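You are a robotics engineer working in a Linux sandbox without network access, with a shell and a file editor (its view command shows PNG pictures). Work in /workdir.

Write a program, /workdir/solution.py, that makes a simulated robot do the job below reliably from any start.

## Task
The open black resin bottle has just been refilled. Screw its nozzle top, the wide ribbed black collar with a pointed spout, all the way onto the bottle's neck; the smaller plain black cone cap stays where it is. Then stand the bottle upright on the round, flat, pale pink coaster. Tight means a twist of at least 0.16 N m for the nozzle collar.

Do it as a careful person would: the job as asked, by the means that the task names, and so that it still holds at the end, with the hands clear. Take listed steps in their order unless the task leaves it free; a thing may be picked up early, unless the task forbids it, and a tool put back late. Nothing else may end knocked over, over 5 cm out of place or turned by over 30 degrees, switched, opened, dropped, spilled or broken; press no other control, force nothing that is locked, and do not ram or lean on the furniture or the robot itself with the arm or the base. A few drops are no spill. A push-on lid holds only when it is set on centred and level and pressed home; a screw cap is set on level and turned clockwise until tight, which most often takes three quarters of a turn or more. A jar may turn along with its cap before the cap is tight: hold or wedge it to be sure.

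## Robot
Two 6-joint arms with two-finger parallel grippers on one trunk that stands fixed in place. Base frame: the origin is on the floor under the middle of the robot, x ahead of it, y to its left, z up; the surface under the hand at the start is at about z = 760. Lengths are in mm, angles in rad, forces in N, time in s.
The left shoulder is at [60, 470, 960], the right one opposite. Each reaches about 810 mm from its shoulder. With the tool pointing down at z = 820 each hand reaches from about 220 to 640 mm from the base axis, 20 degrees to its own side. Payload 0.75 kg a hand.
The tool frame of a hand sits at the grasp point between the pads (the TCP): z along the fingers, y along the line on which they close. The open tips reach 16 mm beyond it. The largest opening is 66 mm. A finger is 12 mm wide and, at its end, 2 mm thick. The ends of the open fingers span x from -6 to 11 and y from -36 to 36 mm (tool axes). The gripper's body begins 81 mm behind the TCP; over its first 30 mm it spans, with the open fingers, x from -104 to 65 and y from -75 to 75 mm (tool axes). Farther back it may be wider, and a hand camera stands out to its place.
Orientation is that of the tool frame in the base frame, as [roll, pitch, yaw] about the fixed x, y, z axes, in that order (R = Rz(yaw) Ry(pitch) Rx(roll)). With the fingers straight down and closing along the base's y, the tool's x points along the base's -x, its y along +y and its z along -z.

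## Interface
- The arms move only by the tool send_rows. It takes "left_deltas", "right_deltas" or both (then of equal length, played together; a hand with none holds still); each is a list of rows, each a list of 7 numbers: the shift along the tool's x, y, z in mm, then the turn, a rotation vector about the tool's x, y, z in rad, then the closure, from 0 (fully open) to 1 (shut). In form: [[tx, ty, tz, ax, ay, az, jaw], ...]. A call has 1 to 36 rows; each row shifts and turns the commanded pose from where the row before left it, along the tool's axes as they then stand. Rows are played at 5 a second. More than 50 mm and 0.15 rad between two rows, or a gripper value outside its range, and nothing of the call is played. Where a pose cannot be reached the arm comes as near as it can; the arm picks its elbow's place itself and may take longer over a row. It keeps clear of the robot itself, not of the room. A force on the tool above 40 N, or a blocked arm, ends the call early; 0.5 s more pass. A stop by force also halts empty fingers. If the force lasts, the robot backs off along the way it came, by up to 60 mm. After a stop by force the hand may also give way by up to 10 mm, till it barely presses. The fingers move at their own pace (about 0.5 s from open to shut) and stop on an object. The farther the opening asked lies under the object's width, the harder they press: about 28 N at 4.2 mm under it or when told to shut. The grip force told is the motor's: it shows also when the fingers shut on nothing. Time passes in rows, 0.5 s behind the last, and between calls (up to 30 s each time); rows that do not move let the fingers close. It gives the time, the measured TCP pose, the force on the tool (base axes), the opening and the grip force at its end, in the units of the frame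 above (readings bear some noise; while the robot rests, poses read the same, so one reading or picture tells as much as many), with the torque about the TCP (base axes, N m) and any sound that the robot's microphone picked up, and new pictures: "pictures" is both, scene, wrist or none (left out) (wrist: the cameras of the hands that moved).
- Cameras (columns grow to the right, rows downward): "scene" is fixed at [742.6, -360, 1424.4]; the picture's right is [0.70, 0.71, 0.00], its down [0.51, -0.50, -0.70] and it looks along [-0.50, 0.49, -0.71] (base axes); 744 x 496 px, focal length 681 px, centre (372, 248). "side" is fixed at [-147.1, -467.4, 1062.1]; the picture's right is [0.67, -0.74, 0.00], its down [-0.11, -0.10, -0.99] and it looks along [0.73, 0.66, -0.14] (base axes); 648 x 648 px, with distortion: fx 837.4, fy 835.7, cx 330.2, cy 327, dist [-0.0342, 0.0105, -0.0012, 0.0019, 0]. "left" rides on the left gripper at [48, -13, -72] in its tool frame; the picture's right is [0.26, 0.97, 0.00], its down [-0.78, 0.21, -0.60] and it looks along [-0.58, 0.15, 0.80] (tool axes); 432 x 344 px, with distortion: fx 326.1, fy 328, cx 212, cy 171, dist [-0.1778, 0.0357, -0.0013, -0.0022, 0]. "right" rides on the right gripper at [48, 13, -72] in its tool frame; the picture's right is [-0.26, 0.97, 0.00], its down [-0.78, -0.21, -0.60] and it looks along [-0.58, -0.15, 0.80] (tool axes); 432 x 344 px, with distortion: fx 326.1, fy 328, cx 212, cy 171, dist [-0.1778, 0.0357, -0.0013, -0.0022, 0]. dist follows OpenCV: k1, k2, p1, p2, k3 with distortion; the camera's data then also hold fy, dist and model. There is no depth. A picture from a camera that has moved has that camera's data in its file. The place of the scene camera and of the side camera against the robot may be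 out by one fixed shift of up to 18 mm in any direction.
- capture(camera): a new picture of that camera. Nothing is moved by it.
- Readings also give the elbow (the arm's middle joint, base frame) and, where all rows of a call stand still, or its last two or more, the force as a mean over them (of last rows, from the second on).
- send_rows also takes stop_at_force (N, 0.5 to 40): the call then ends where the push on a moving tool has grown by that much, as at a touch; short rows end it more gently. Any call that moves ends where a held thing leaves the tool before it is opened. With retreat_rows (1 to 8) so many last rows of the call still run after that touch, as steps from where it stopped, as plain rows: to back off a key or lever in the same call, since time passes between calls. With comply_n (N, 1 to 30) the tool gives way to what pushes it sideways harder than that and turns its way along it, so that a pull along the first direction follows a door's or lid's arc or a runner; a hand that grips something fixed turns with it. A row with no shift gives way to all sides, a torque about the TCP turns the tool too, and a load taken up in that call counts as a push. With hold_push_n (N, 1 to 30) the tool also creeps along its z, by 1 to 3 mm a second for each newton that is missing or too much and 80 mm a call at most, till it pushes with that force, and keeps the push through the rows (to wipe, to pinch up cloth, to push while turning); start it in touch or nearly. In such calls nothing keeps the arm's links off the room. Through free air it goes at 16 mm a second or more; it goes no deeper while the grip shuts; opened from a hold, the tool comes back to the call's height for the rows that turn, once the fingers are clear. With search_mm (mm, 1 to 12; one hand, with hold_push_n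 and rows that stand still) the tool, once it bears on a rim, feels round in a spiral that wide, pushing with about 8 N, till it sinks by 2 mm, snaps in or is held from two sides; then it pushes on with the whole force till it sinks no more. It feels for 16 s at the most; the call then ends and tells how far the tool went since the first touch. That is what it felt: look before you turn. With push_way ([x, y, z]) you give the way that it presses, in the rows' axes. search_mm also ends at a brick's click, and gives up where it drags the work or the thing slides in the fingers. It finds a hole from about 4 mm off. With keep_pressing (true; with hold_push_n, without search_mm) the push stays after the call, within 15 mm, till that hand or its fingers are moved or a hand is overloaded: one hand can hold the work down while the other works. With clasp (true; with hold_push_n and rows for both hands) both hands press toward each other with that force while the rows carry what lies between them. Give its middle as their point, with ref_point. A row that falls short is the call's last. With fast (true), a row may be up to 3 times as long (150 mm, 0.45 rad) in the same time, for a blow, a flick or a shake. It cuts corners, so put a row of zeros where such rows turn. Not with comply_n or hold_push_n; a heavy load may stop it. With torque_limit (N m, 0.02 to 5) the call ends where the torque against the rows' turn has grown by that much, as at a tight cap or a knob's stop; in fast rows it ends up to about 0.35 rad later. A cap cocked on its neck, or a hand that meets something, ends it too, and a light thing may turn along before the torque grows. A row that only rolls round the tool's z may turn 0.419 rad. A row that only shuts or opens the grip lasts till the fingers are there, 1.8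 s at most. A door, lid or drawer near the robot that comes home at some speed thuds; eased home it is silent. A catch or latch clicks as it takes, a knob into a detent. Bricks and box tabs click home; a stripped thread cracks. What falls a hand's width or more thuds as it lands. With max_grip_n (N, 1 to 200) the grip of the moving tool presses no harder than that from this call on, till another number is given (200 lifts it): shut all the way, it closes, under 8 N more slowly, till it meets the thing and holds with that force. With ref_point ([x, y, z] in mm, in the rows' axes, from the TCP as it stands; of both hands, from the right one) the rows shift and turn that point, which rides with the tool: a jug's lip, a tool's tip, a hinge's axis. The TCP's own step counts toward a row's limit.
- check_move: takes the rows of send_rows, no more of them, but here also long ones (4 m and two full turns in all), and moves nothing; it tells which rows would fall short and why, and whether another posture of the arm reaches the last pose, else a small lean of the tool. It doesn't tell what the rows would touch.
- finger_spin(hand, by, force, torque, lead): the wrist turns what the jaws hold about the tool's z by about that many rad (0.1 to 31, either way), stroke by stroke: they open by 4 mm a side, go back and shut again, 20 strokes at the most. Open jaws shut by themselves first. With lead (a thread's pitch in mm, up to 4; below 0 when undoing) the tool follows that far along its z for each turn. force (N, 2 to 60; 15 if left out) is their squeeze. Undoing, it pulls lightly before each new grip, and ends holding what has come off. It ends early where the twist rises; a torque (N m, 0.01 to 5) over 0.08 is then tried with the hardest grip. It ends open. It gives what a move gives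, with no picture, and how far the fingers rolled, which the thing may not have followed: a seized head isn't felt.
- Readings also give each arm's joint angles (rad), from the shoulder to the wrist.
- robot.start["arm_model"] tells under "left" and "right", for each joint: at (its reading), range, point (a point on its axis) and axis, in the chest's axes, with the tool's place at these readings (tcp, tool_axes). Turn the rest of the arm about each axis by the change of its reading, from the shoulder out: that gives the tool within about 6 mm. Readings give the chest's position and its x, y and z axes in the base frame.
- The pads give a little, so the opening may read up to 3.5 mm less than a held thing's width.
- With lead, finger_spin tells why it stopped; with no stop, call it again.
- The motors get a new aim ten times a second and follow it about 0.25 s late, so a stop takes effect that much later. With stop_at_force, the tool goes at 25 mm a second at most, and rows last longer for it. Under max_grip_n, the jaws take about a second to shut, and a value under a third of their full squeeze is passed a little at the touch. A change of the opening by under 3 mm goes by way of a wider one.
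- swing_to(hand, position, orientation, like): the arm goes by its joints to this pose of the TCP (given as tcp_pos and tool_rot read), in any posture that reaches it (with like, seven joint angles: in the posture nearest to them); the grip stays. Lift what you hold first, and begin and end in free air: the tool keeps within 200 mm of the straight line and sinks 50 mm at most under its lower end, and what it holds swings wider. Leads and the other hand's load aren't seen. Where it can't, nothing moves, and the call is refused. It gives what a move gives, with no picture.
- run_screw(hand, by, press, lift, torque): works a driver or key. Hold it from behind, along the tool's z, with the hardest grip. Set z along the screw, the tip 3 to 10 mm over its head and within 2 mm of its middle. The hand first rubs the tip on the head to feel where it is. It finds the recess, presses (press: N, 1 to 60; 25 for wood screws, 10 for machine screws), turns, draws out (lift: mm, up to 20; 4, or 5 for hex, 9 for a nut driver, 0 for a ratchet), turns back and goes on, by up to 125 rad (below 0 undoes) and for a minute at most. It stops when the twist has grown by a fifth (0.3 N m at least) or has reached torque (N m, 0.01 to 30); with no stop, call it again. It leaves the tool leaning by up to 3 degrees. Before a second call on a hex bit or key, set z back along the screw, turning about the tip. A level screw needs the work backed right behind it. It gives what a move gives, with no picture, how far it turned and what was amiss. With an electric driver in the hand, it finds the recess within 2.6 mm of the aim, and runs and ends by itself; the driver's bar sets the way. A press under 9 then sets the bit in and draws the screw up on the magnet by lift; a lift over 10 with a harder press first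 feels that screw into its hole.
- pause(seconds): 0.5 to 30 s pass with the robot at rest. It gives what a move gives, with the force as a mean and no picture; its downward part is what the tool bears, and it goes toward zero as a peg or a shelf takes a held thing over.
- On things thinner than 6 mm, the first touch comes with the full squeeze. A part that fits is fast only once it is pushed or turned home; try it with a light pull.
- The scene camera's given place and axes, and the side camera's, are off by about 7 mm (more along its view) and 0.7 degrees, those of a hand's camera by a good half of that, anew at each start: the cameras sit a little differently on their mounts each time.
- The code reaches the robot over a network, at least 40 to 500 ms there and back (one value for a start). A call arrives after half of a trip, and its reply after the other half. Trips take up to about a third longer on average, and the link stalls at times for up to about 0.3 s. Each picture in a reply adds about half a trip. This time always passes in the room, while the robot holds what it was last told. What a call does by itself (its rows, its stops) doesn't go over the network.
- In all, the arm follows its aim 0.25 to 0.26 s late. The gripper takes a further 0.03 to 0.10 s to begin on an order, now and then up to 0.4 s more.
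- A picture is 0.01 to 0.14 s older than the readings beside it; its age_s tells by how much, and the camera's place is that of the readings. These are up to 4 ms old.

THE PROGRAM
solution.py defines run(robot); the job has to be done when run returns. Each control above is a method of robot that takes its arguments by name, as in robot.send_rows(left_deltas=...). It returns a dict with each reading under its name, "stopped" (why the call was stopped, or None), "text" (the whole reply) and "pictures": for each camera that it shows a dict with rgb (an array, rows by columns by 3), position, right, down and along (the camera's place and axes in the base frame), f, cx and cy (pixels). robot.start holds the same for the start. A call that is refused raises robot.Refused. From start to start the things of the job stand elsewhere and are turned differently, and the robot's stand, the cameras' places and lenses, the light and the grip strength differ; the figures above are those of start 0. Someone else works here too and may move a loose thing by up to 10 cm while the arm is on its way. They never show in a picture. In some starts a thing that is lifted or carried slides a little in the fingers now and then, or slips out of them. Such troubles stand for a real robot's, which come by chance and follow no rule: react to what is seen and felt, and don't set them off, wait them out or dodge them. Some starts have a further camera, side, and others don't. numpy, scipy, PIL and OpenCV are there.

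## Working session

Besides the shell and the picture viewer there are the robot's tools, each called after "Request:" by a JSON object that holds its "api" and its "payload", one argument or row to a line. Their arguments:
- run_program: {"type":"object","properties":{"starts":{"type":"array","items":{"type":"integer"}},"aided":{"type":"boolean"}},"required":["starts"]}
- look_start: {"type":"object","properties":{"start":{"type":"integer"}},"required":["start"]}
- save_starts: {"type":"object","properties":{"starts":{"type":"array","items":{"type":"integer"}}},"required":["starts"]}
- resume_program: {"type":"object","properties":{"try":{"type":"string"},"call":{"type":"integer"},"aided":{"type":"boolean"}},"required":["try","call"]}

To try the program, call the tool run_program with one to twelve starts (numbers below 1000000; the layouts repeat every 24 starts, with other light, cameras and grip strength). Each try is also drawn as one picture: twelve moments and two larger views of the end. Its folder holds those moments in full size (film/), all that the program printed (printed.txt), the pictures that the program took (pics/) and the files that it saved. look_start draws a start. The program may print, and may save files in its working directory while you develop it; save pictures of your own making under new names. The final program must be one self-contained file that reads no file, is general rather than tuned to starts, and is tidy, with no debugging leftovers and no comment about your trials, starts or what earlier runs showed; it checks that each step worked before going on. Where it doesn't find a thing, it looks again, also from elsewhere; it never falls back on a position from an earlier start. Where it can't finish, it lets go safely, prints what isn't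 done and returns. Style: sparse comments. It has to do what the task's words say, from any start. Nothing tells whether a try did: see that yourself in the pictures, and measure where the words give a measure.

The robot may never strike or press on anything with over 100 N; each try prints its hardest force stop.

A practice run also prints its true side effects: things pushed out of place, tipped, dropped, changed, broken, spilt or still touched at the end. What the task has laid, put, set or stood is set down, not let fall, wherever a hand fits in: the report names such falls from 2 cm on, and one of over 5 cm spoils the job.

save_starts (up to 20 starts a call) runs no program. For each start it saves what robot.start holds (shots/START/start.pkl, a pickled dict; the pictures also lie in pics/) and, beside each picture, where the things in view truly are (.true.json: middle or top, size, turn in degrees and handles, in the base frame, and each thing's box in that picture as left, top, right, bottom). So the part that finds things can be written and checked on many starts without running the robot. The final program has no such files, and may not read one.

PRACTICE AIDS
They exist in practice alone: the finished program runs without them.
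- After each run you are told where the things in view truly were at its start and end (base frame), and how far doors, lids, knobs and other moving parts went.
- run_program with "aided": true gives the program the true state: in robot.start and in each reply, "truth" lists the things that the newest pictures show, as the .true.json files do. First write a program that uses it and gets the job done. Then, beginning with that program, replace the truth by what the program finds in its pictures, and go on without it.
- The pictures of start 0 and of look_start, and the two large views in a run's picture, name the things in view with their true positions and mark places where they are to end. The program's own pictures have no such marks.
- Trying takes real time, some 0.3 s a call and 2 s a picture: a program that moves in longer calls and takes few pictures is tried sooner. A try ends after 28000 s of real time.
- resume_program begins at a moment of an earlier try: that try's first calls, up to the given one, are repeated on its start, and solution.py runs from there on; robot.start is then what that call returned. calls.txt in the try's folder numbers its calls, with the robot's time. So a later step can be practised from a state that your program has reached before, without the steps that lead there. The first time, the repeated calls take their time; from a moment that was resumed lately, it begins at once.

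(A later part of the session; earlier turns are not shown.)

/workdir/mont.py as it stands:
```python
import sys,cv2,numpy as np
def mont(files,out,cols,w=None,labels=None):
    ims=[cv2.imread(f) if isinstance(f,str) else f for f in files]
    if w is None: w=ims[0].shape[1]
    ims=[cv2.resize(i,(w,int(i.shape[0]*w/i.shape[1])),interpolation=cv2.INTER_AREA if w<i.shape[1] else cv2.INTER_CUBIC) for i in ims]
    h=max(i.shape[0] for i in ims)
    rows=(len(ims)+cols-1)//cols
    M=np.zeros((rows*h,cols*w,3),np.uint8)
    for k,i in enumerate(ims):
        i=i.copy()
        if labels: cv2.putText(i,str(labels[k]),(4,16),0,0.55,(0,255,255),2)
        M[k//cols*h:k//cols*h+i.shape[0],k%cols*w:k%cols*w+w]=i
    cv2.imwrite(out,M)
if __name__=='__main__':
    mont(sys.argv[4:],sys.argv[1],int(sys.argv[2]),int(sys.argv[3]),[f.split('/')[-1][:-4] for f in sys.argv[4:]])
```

View /workdir/v/a.png

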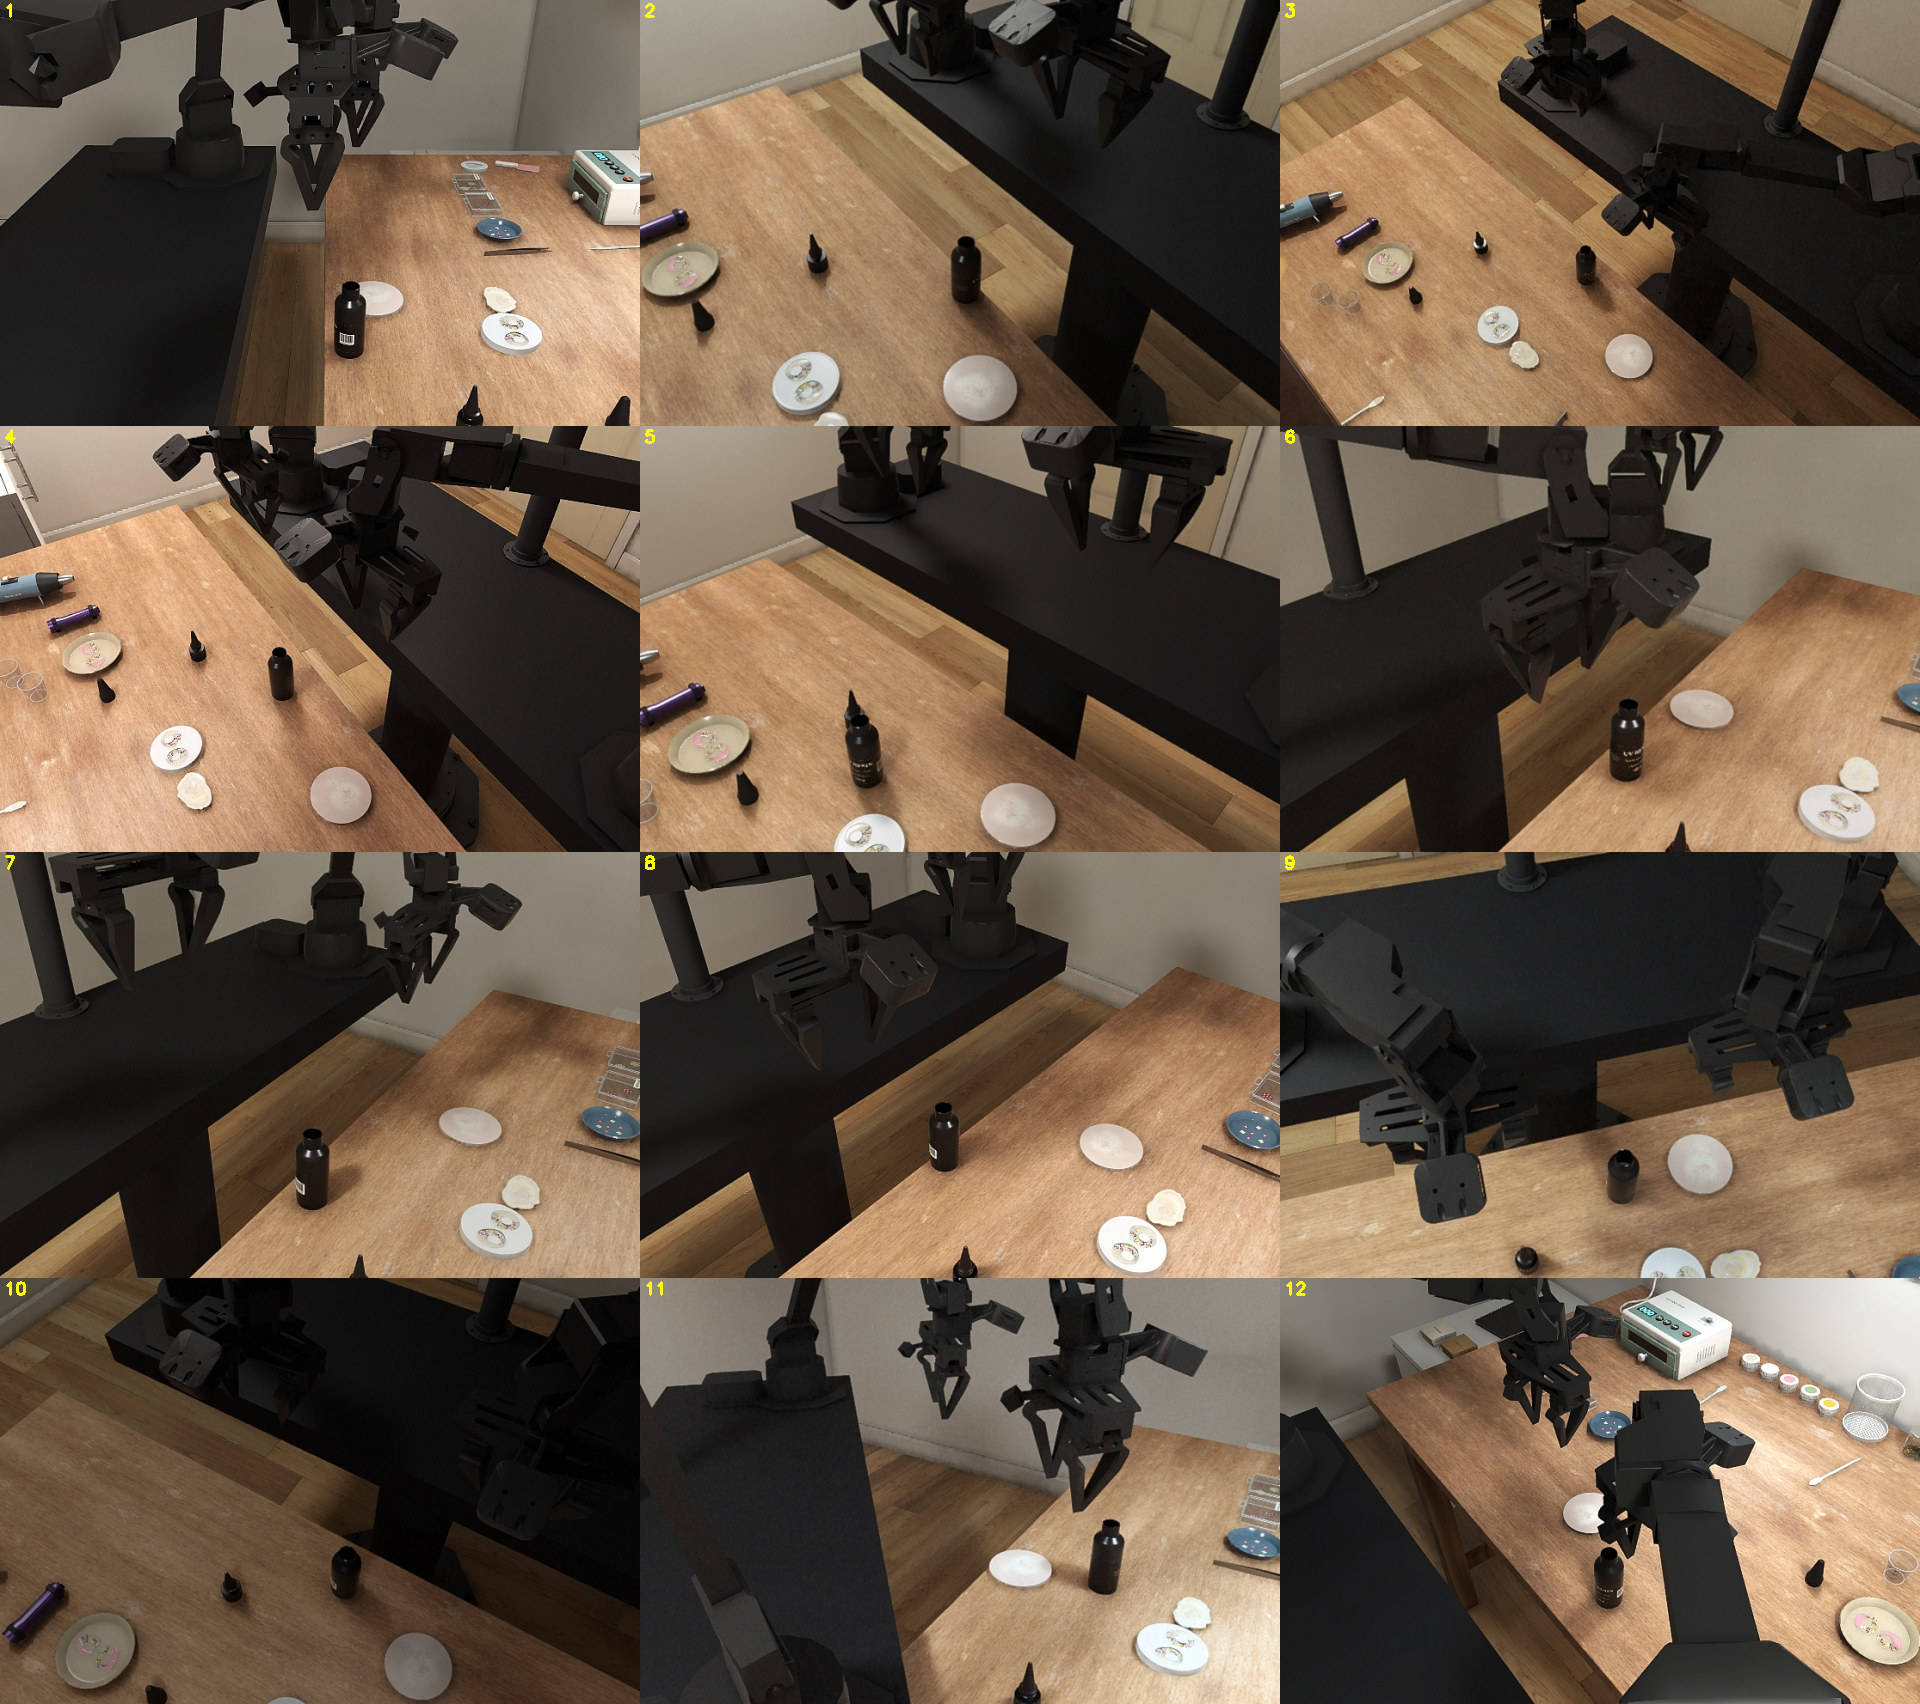

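View /workdir/v/b.png

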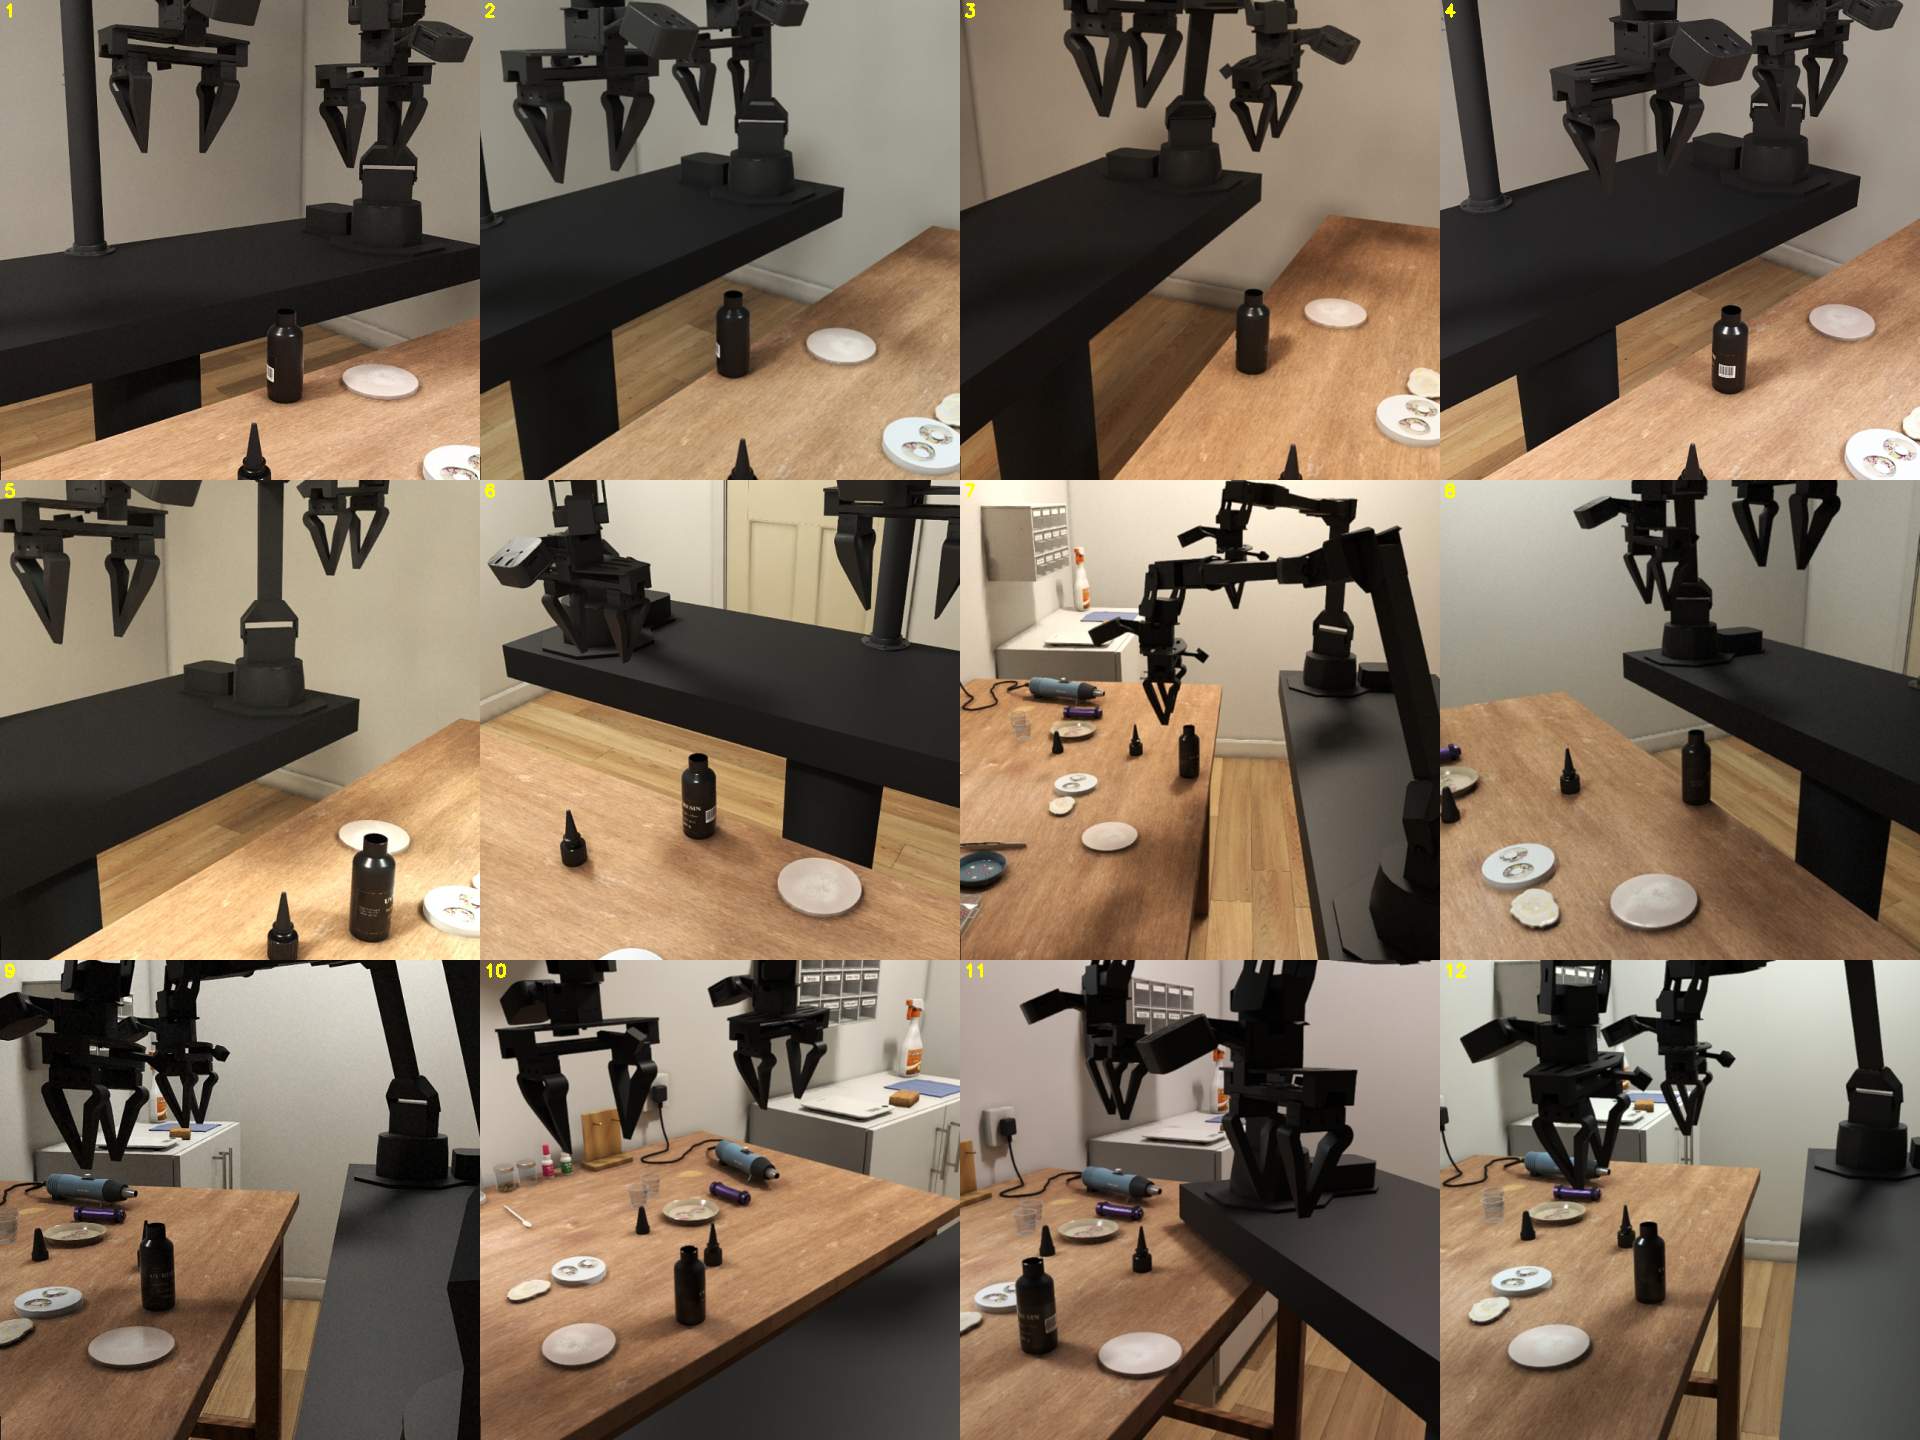

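View /workdir/v/c.png

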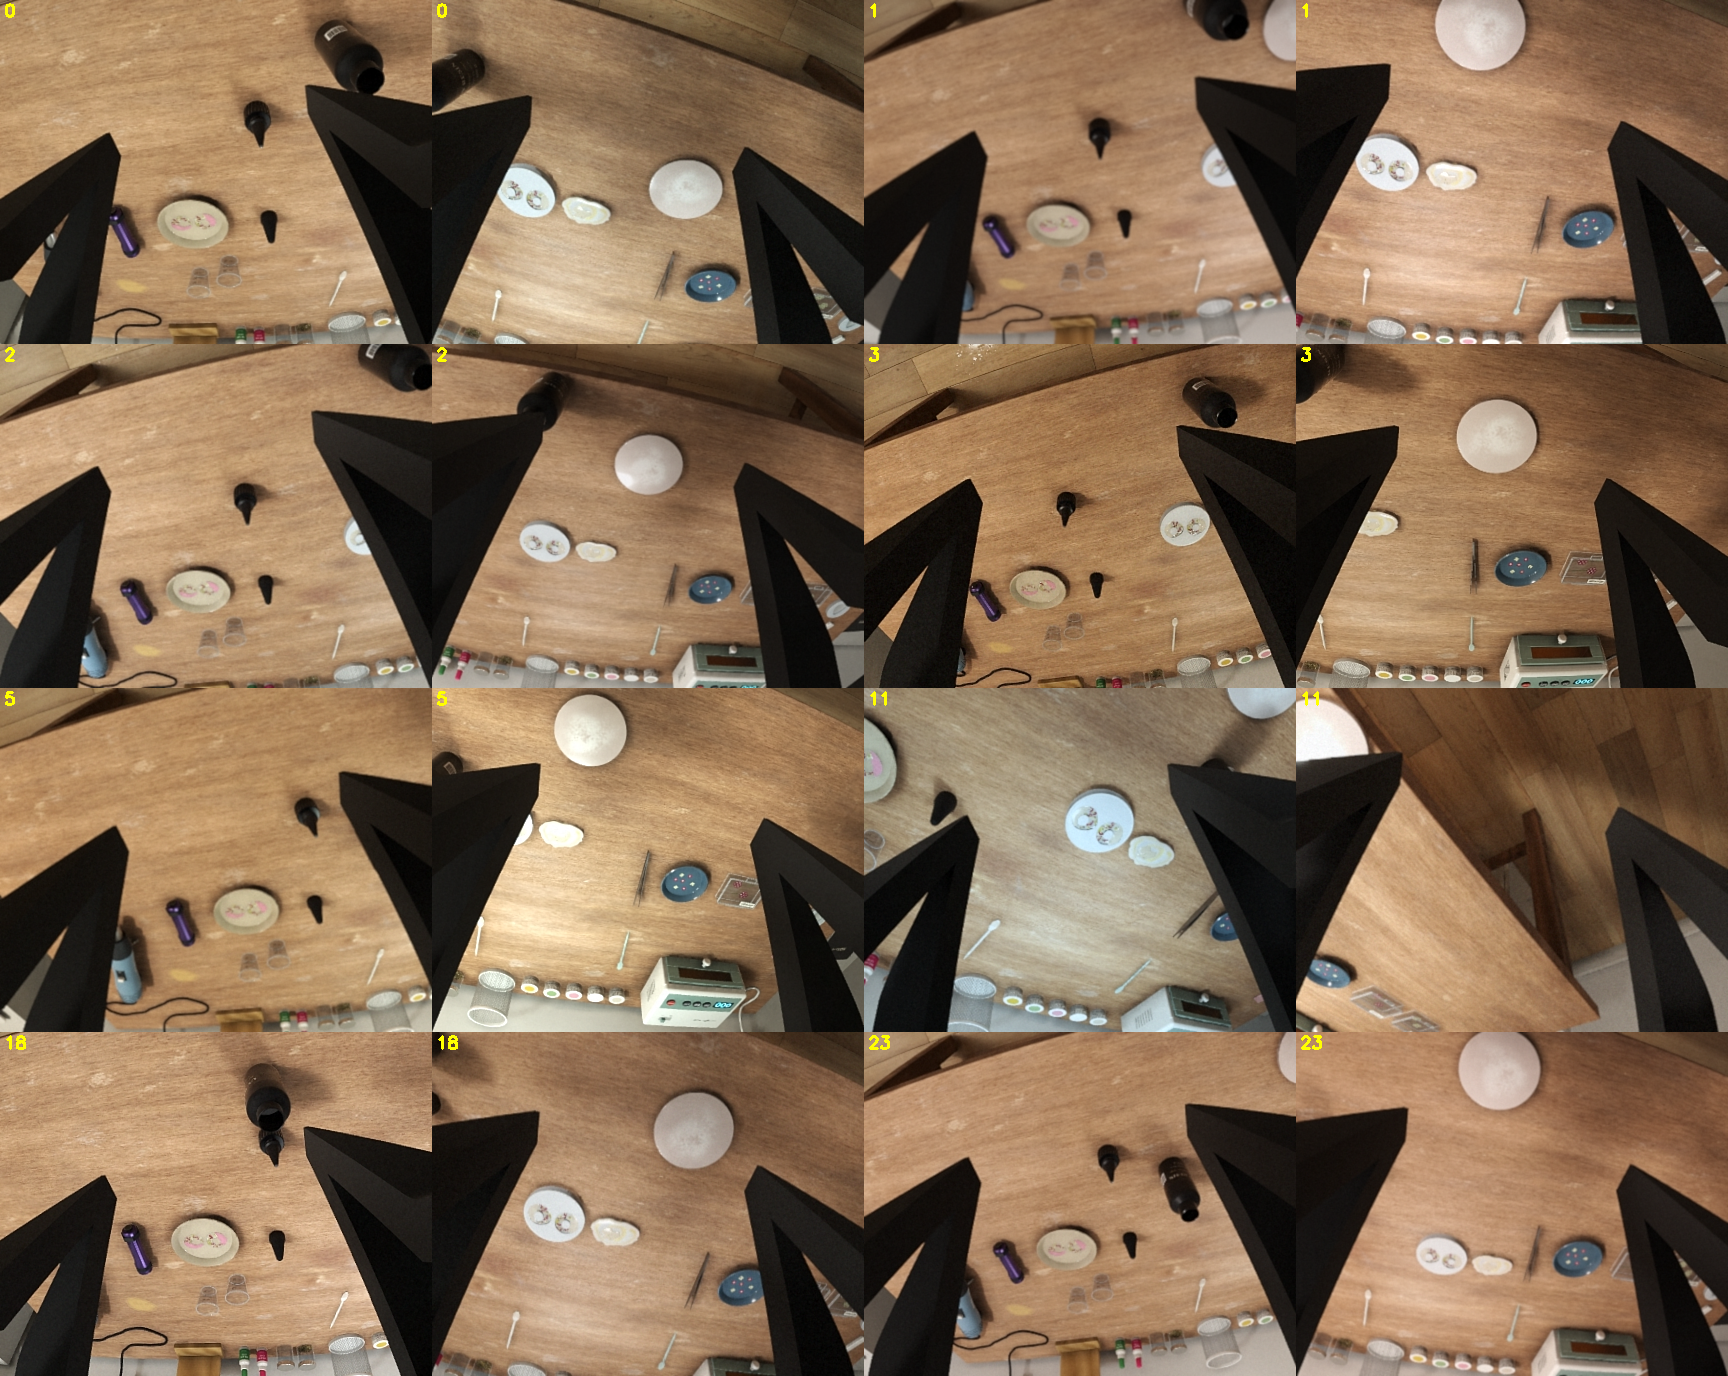

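```bash
cd /workdir; cat > pnp0.py <<'E'
import pickle,json,glob,os,numpy as np,cv2
from scipy.optimize import least_squares
from scipy.spatial.transform import Rotation as Ro
np.set_printoptions(precision=1,suppress=True,linewidth=200)
def proj(p,P,dx=np.zeros(6)):
    R=np.array([p['right'],p['down'],p['along']]).T
    R=Ro.from_rotvec(dx[3:]).as_matrix()@R
    c=(P-p['position']-dx[:3])@R
    K=np.array([[p['f'],0,p['cx']],[0,p.get('fy',p['f']),p['cy']],[0,0,1.]])
    return cv2.projectPoints(c.reshape(-1,1,3),np.zeros(3),np.zeros(3),K,np.array(p.get('dist',np.zeros(5)),float))[0].reshape(-1,2)
for s in range(40):
    st=pickle.load(open(f'shots/{s}/start.pkl','rb'))
    out=f'{s:2d}'
    for c in ('right','left'):
        p=st['pictures'][c];h,w=p['rgb'].shape[:2]
        T=[t for t in json.load(open(f'shots/{s}/pics/000_{c}.true.json'))['things'] if 'box' in t and 'size' in t and t['box'][0]>1 and t['box'][1]>1 and t['box'][2]<w-1 and t['box'][3]<h-1]
        P=np.array([t['centre'] for t in T]);U=np.array([[(t['box'][0]+t['box'][2])/2,(t['box'][1]+t['box'][3])/2] for t in T])
        if len(T)<2: continue
        d=U-proj(p,P)
        out+=f" {c} n={len(T)} f={p['f']} {w}x{h} d={np.median(d,0)} sd={d.std(0)}"
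    print(out, st['right_tcp_pos'],st['left_tcp_pos'],st['right_tool_rot'],st['right_opening'])
E
python3 pnp0.py; python3 -c "
import cv2,numpy as np
from mont import mont
import json
ims=[]
for s in [0,5,6,8,10,13,14,15,17,20,21,22]:
    im=cv2.imread(f'shots/{s}/pics/000_side.png')
    for t in json.load(open(f'shots/{s}/pics/000_side.true.json'))['things']:
        if t['name'] in('resin bottle','nozzle collar') and 'box' in t:
            b=t['box'];cx=(b[0]+b[2])//2;cy=(b[1]+b[3])//2
            if b[3]>=647: continue
            r=int((b[3]-b[1])*0.6)
            c=cv2.getRectSubPix(im,(r*2*2//3,2*r),(cx,cy))
            ims.append(cv2.resize((255*(c/255.)**0.6).astype(np.uint8),(300,450),interpolation=cv2.INTER_CUBIC))
mont(ims[:12],'v/a.png',6)
"
```

```text
 0 right n=7 f=326.1 432x344 d=[-15.3 -16.3] sd=[6.2 7.5] left n=6 f=326.1 432x344 d=[14.8 11.2] sd=[3.5 4.9] [371.3, -190.9, 1012.0] [336.6, 110.7, 1010.8] [-3.135, -0.01, -3.14] 66.0
 1 right n=4 f=326.1 432x344 d=[  6.9 -12.8] sd=[4.  3.7] left n=6 f=326.1 432x344 d=[-9.1 -2.7] sd=[3.5 2.1] [275.0, -90.7, 1061.3] [326.9, 136.2, 1036.3] [-3.131, -0.005, 3.141] 66.0
 2 right n=4 f=326.1 432x344 d=[-2.   1.5] sd=[4.8 4.6] left n=6 f=326.1 432x344 d=[12.3 -8.8] sd=[2.  1.7] [315.3, -160.7, 1048.5] [275.7, 90.6, 1064.3] [-3.133, -0.007, 3.142] 65.9
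 3 right n=5 f=326.1 432x344 d=[9.1 8.9] sd=[1.2 0.9] left n=5 f=326.1 432x344 d=[ -5.4 -18.2] sd=[5.4 6.9] [302.1, -185.6, 1106.1] [344.4, 82.8, 1028.0] [-3.135, -0.003, 3.141] 65.9
 4 right n=8 f=326.1 432x344 d=[ 1.8 12. ] sd=[2.7 2.4] left n=4 f=326.1 432x344 d=[  0.8 -21.8] sd=[0.2 1.2] [332.8, -120.6, 1045.5] [316.3, 160.7, 1056.9] [-3.133, -0.005, 3.142] 66.1
 5 right n=5 f=326.1 432x344 d=[ 6.  -3.6] sd=[4.3 3.7] left n=4 f=326.1 432x344 d=[-20.7  -4.7] sd=[6.2 4.6] [278.8, -80.6, 1065.6] [328.2, 260.0, 1109.8] [-3.131, -0.007, -3.14] 66.0
 6 right n=7 f=326.1 432x344 d=[8.3 8.4] sd=[4.4 4.7] left n=5 f=326.1 432x344 d=[ 2.  -3.5] sd=[4.2 3.4] [388.2, -156.0, 978.1] [314.7, 162.6, 1066.7] [-3.133, -0.009, 3.142] 65.9
 7 right n=2 f=326.1 432x344 d=[-1.4 -6.3] sd=[0.4 1.6] left n=6 f=326.1 432x344 d=[-17.4 -15.9] sd=[5.7 2.5] [296.1, -194.7, 1093.6] [389.6, 152.6, 977.9] [-3.135, -0.005, -3.14] 65.9
 8 right n=5 f=326.1 432x344 d=[12.7 -2.5] sd=[1.5 2.1] left n=4 f=326.1 432x344 d=[  3.6 -10.8] sd=[0.8 0.2] [344.4, -79.1, 1035.0] [313.4, 165.7, 1103.7] [-3.131, -0.007, -3.14] 66.0
 9 right n=6 f=326.1 432x344 d=[1.6 5.8] sd=[4.9 3.2] left n=4 f=326.1 432x344 d=[ -9.4 -22.8] sd=[4.4 9.7] [390.6, -148.4, 978.0] [385.3, 162.7, 979.0] [-3.133, -0.009, -3.14] 65.9
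10 right n=5 f=326.1 432x344 d=[  6.2 -18.3] sd=[0.4 2.6] left n=6 f=326.1 432x344 d=[-2.8 11.7] sd=[2.7 0.5] [329.2, -129.5, 1052.2] [313.9, 164.2, 1058.0] [-3.135, -0.009, -3.138] 66.0
11 right n=7 f=326.1 432x344 d=[-14.8 -11.3] sd=[ 6.3 10.4] [347.0, -362.0, 1010.6] [289.1, -14.8, 977.0] [-3.14, -0.005, -3.14] 66.0
12 right n=9 f=326.1 432x344 d=[-15.   -8.5] sd=[6.9 9.5] left n=4 f=326.1 432x344 d=[25.5 -0.4] sd=[2.4 2.8] [335.6, -111.9, 978.4] [386.6, 159.1, 979.1] [-3.131, -0.009, -3.142] 66.0
13 right n=7 f=326.1 432x344 d=[ -2.9 -22.4] sd=[ 2.3 10.2] left n=6 f=326.1 432x344 d=[20.4  5.8] sd=[5.5 2.4] [334.9, -112.0, 979.4] [360.5, 212.3, 1033.7] [-3.135, -0.009, -3.141] 66.1
14 right n=6 f=326.1 432x344 d=[ -9.5 -10.7] sd=[4.7 9.7] left n=7 f=326.1 432x344 d=[ 11.1 -13.7] sd=[1.8 3.3] [273.2, -98.0, 1076.9] [262.9, 122.1, 1081.9] [-3.133, -0.005, -3.142] 65.9
15 right n=9 f=326.1 432x344 d=[-8.2 -6.1] sd=[4.3 7.5] left n=7 f=326.1 432x344 d=[-7.8  3.6] sd=[0.7 2.8] [372.5, -190.9, 1009.2] [342.0, 89.5, 978.2] [-3.135, -0.007, -3.14] 65.9
16 right n=5 f=326.1 432x344 d=[-2.7  0.9] sd=[0.5 1.3] left n=5 f=326.1 432x344 d=[12.7 -2.2] sd=[1.5 0.9] [261.8, -124.5, 1077.0] [330.0, 130.0, 1057.9] [-3.131, -0.007, -3.14] 66.0
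17 right n=5 f=326.1 432x344 d=[19.7 -2. ] sd=[2.1 0.7] left n=6 f=326.1 432x344 d=[0.4 0.2] sd=[1.4 2.6] [373.1, -188.4, 1008.5] [271.3, 101.7, 1070.8] [-3.133, -0.011, -3.14] 66.0
18 right n=7 f=326.1 432x344 d=[-17.7 -11.3] sd=[7.6 6. ] left n=6 f=326.1 432x344 d=[-6.4 15.7] sd=[1.4 1.9] [315.2, -160.2, 1047.5] [339.3, 101.8, 1035.8] [-3.135, -0.009, 3.141] 66.0
19 right n=2 f=326.1 432x344 d=[-7.8 11.5] sd=[3.  3.7] left n=5 f=326.1 432x344 d=[-11.4  -9.7] sd=[1.1 0.5] [358.9, -275.8, 1097.7] [287.3, 42.6, 1063.9] [-3.135, -0.009, 3.141] 66.0
20 right n=7 f=326.1 432x344 d=[-15.9  30.7] sd=[2.5 2.8] left n=6 f=326.1 432x344 d=[ 1.  -1.1] sd=[5.4 2.5] [311.0, -169.9, 1062.0] [322.8, 146.5, 1046.5] [-3.133, -0.007, -3.14] 65.9
21 right n=7 f=326.1 432x344 d=[12.2 -0.1] sd=[7.  3.7] left n=6 f=326.1 432x344 d=[ 8.9 -5.5] sd=[4.3 7.5] [312.4, -167.6, 1051.2] [349.7, 56.6, 1007.7] [-3.133, -0.006, -3.14] 66.0
22 right n=7 f=326.1 432x344 d=[7.  3.7] sd=[2.  1.4] left n=5 f=326.1 432x344 d=[-0.4 -2.7] sd=[2.6 1.4] [376.3, -183.3, 1012.6] [328.7, 133.0, 1031.6] [-3.133, -0.01, -3.14] 65.9
23 right n=2 f=326.1 432x344 d=[ -8.5 -14.1] sd=[0.2 1.7] left n=4 f=326.1 432x344 d=[2.3 5.3] sd=[0.9 1.4] [262.6, -122.6, 1084.5] [317.4, 157.0, 1065.6] [-3.131, -0.007, -3.142] 65.9
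24 right n=5 f=326.1 432x344 d=[-15.8  -6.7] sd=[7.6 8. ] left n=4 f=326.1 432x344 d=[19.9  9.6] sd=[0.9 3.4] [312.4, -166.4, 1054.7] [266.5, 115.5, 1078.0] [-3.135, -0.007, 3.141] 65.9
25 left n=5 f=326.1 432x344 d=[-0.6 -2.3] sd=[3.4 3.1] [261.0, -126.5, 1093.9] [324.0, 142.9, 1038.4] [-3.133, -0.007, -3.14] 66.0
26 right n=4 f=326.1 432x344 d=[0.6 2.4] sd=[5.6 5.2] left n=4 f=326.1 432x344 d=[11. -6.] sd=[5.2 2.7] [311.2, -169.2, 1053.3] [327.1, 136.4, 1057.3] [-3.135, -0.007, -3.138] 66.0
27 right n=8 f=326.1 432x344 d=[ 6.5 13.6] sd=[ 2.9 10.7] left n=2 f=326.1 432x344 d=[-11.7 -12.8] sd=[3.2 6.7] [416.5, -287.9, 1023.8] [279.4, 77.5, 1060.7] [-3.135, -0.01, -3.14] 66.0
28 right n=7 f=326.1 432x344 d=[2.5 9.9] sd=[5.1 6.2] left n=5 f=326.1 432x344 d=[  5.3 -14.5] sd=[5.1 3.2] [382.6, -168.0, 978.9] [331.9, 124.5, 1036.1] [-3.136, -0.007, -3.14] 65.9
29 right n=6 f=326.1 432x344 d=[ 2.1 -3.3] sd=[1.3 3.1] left n=8 f=326.1 432x344 d=[-25.9  -4.2] sd=[ 4.8 12.5] [343.0, -86.6, 977.6] [367.6, 199.6, 1003.6] [-3.129, -0.007, -3.141] 66.0
30 right n=6 f=326.1 432x344 d=[5.5 8.9] sd=[4.9 5.1] left n=5 f=326.1 432x344 d=[-2.  -9.9] sd=[3.4 4. ] [327.2, -135.3, 1029.3] [339.5, 101.6, 1040.8] [-3.133, -0.007, -3.142] 66.1
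31 right n=4 f=326.1 432x344 d=[ 0.9 -1.8] sd=[10.3  4.2] left n=6 f=326.1 432x344 d=[ -5.3 -11.6] sd=[5.3 3.1] [325.7, -139.4, 1047.8] [341.3, 95.6, 1004.4] [-3.133, -0.005, 3.141] 65.9
32 right n=4 f=326.1 432x344 d=[15.8 -7. ] sd=[1.8 1.9] left n=5 f=326.1 432x344 d=[  0.5 -15.5] sd=[5.  1.4] [334.5, -114.6, 1009.6] [390.1, 294.7, 1014.0] [-3.131, -0.009, 3.141] 66.0
33 right n=3 f=326.1 432x344 d=[-8.4  6.9] sd=[9.2 9.8] left n=6 f=326.1 432x344 d=[-12.2 -22.3] sd=[7.6 5.8] [268.5, -109.6, 1086.9] [367.7, 199.5, 1045.9] [-3.133, -0.002, -3.14] 65.9
34 right n=6 f=326.1 432x344 d=[  0.6 -19.8] sd=[0.9 1.1] left n=6 f=326.1 432x344 d=[-9.3  7. ] sd=[1.1 5.4] [336.2, -108.5, 1013.7] [264.7, 118.1, 1090.7] [-3.133, -0.007, -3.142] 66.0
35 right n=8 f=326.1 432x344 d=[-14.6 -11.3] sd=[4.3 9.4] [329.7, -377.9, 1050.4] [286.9, -39.2, 976.6] [-3.138, -0.007, -3.14] 66.0
36 right n=5 f=326.1 432x344 d=[-9.2 -3.5] sd=[1.6 6. ] left n=4 f=326.1 432x344 d=[23.3 -3.3] sd=[3.1 1.4] [260.8, -126.3, 1074.0] [314.5, 163.4, 1095.7] [-3.133, -0.005, 3.141] 65.9
37 right n=6 f=326.1 432x344 d=[  0.9 -15.3] sd=[2.2 2. ] left n=7 f=326.1 432x344 d=[15.9 19.8] sd=[1.8 1.1] [336.0, -108.7, 1051.1] [269.6, 108.1, 1087.0] [-3.135, -0.007, -3.141] 66.0
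38 right n=7 f=326.1 432x344 d=[-8.8 -5.4] sd=[5.3 1.7] left n=6 f=326.1 432x344 d=[ 10.6 -12.3] sd=[6.5 6.3] [333.8, -117.5, 979.2] [331.1, 126.2, 1009.6] [-3.133, -0.007, -3.14] 65.9
39 right n=5 f=326.1 432x344 d=[-8.  -4.4] sd=[4.8 0.9] left n=8 f=326.1 432x344 d=[-5.3  7. ] sd=[ 7.4 12.4] [313.1, -165.6, 1085.8] [340.0, 97.1, 978.6] [-3.133, -0.007, -3.14] 66.0
```

View /workdir/v/a.png

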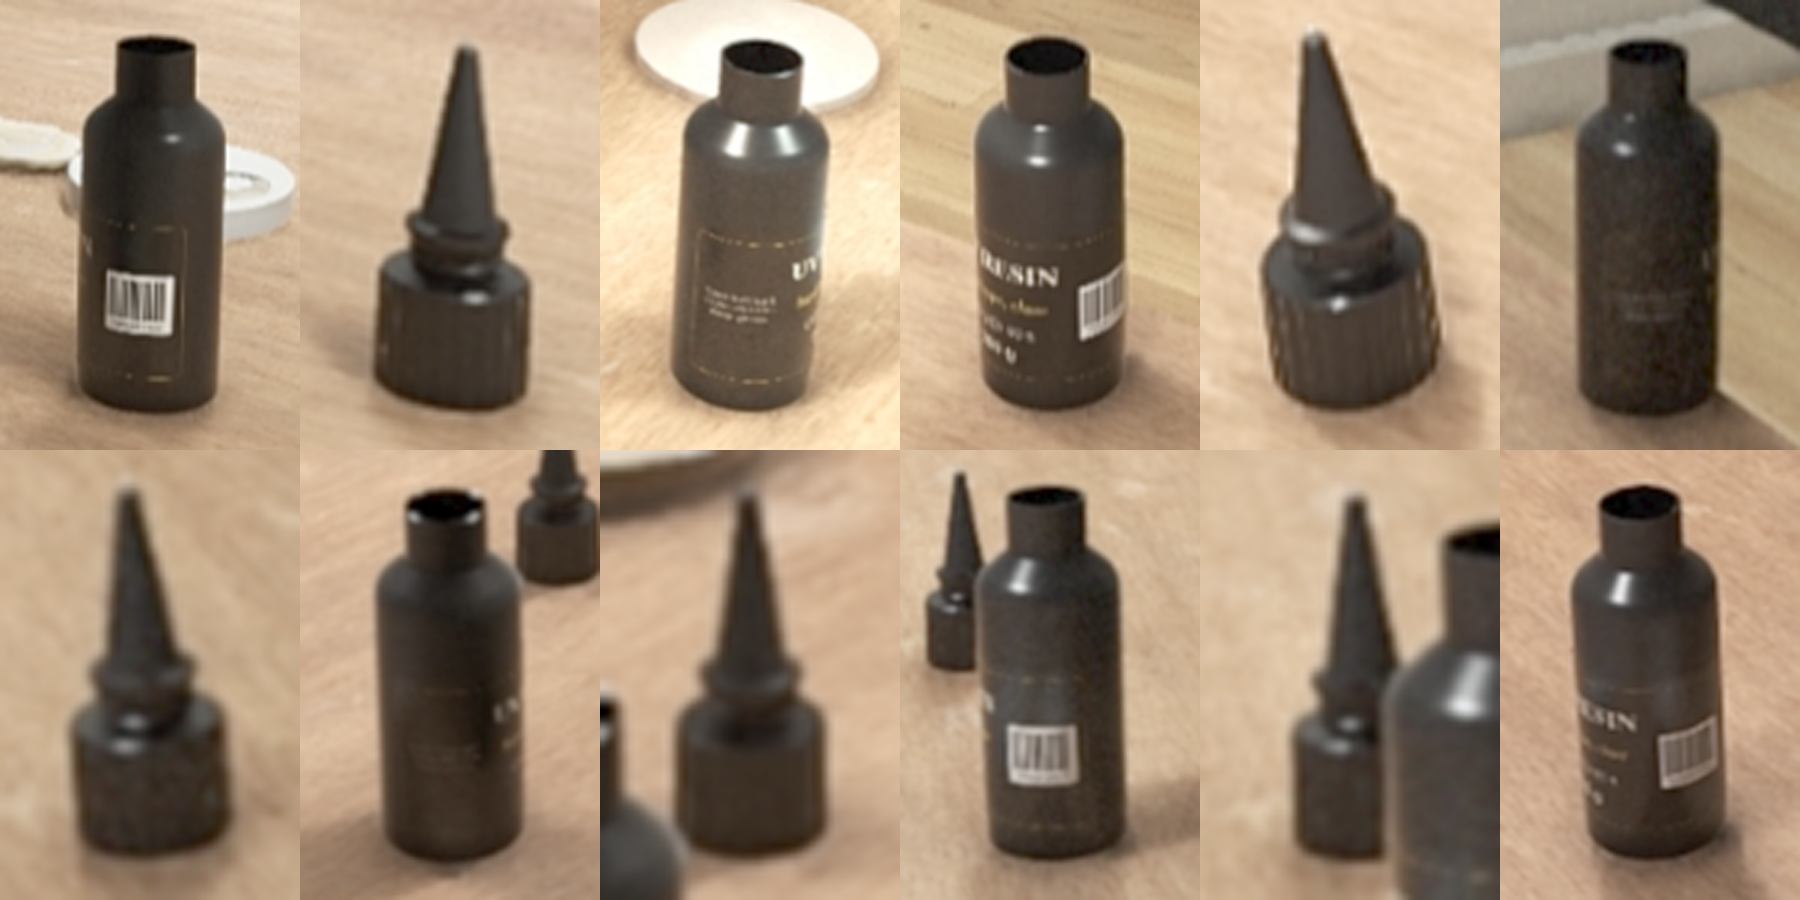

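```bash
cd /workdir; cat > solution.py <<'E'
import numpy as np, pickle, os, sys
from scipy.spatial.transform import Rotation as Ro
np.set_printoptions(precision=2,suppress=True,linewidth=200)
LOG=[]
def pose(r,h): return np.array(r[h+'_tcp_pos'],float),Ro.from_euler('xyz',r[h+'_tool_rot']).as_matrix()
def aim(az,pitch,roll=0):
    az,pitch,roll=np.radians([az,pitch,roll])
    z=np.array([np.cos(az)*np.cos(pitch),np.sin(az)*np.cos(pitch),-np.sin(pitch)])
    y=np.array([-np.sin(az),np.cos(az),0])
    return np.array([np.cross(y,z),y,z]).T@Ro.from_rotvec([0,0,roll]).as_matrix()
def run(robot):
    print(os.getcwd(),sys.version,[a for a in dir(robot) if not a.startswith('_')])
    S={'r':robot.start}
    LOG.append(('start',robot.start))
    cmd={h:pose(robot.start,h) for h in('left','right')}
    def go(h,p,R,jaw=0,pic='wrist',step=25):
        p0,R0=cmd[h];p=np.array(p,float)
        rv=Ro.from_matrix(R0.T@R).as_rotvec()
        n=int(max(1,np.ceil(np.linalg.norm(p-p0)/step),np.ceil(np.linalg.norm(rv)/0.12)))
        rows=[];Rk=R0
        for k in range(n):
            rows.append([*map(float,Rk.T@(p-p0)/n),*map(float,rv/n),jaw]);Rk=Rk@Ro.from_rotvec(rv/n).as_matrix()
        rows+=[[0,0,0,0,0,0,jaw]]*2
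        r=robot.send_rows(**{h+'_deltas':rows},pictures=pic)
        cmd[h]=(p,R)
        q,Q=pose(r,h)
        print(h,p,'err',q-p,np.degrees(Ro.from_matrix(Q@R.T).as_rotvec()),r['stopped'],r[h+'_contact_force'],r[h+'_torque'],r[h+'_joint angles'],r['clock'])
        LOG.append((h,r))
        return r
    for k in range(3): r=go('right',*cmd['right'],pic='none')
    print(r['text'])
    for p,R in [([420,-200,980],aim(0,90)),([480,-260,960],aim(30,90)),([380,-280,960],aim(50,90)),([440,-180,950],aim(45,115)),([350,-150,980],aim(-20,90)),([480,-200,980],aim(90,90)),([400,-250,940],aim(45,70)),([490,-185,900],aim(35,90)),([490,-185,870],aim(35,90))]:
        r=go('right',p,R)
    print(r['text'])
    for d in [1,1,1,1,1,1,-1,-1,-1,-1,-1,-1]:
        go('right',cmd['right'][0]+[d,0,0],cmd['right'][1],pic='none')
    for d in [1,1,1,1,1,1,-1,-1,-1,-1,-1,-1]:
        go('right',cmd['right'][0]+[0,0,d],cmd['right'][1],pic='none')
    go('right',[490,-185,960],aim(35,90))
    go('right',[350,-350,1000],aim(20,90))
    for p,R in [([420,150,980],aim(0,90)),([480,200,960],aim(-30,90)),([380,200,960],aim(-60,90)),([420,120,950],aim(-45,115)),([380,100,950],aim(-50,60)),([370,20,920],aim(-56,40)),([370,0,850],aim(-56,30)),([385,-22,820],aim(-56,25))]:
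        r=go('left',p,R)
    LOG.append(('scene',robot.capture(camera='scene')))
    r=robot.capture(camera='side');LOG.append(('side',r));print(r['text'],r.keys())
    pickle.dump(LOG,open('log.pkl','wb'))
E
```

```text
(no output)
```

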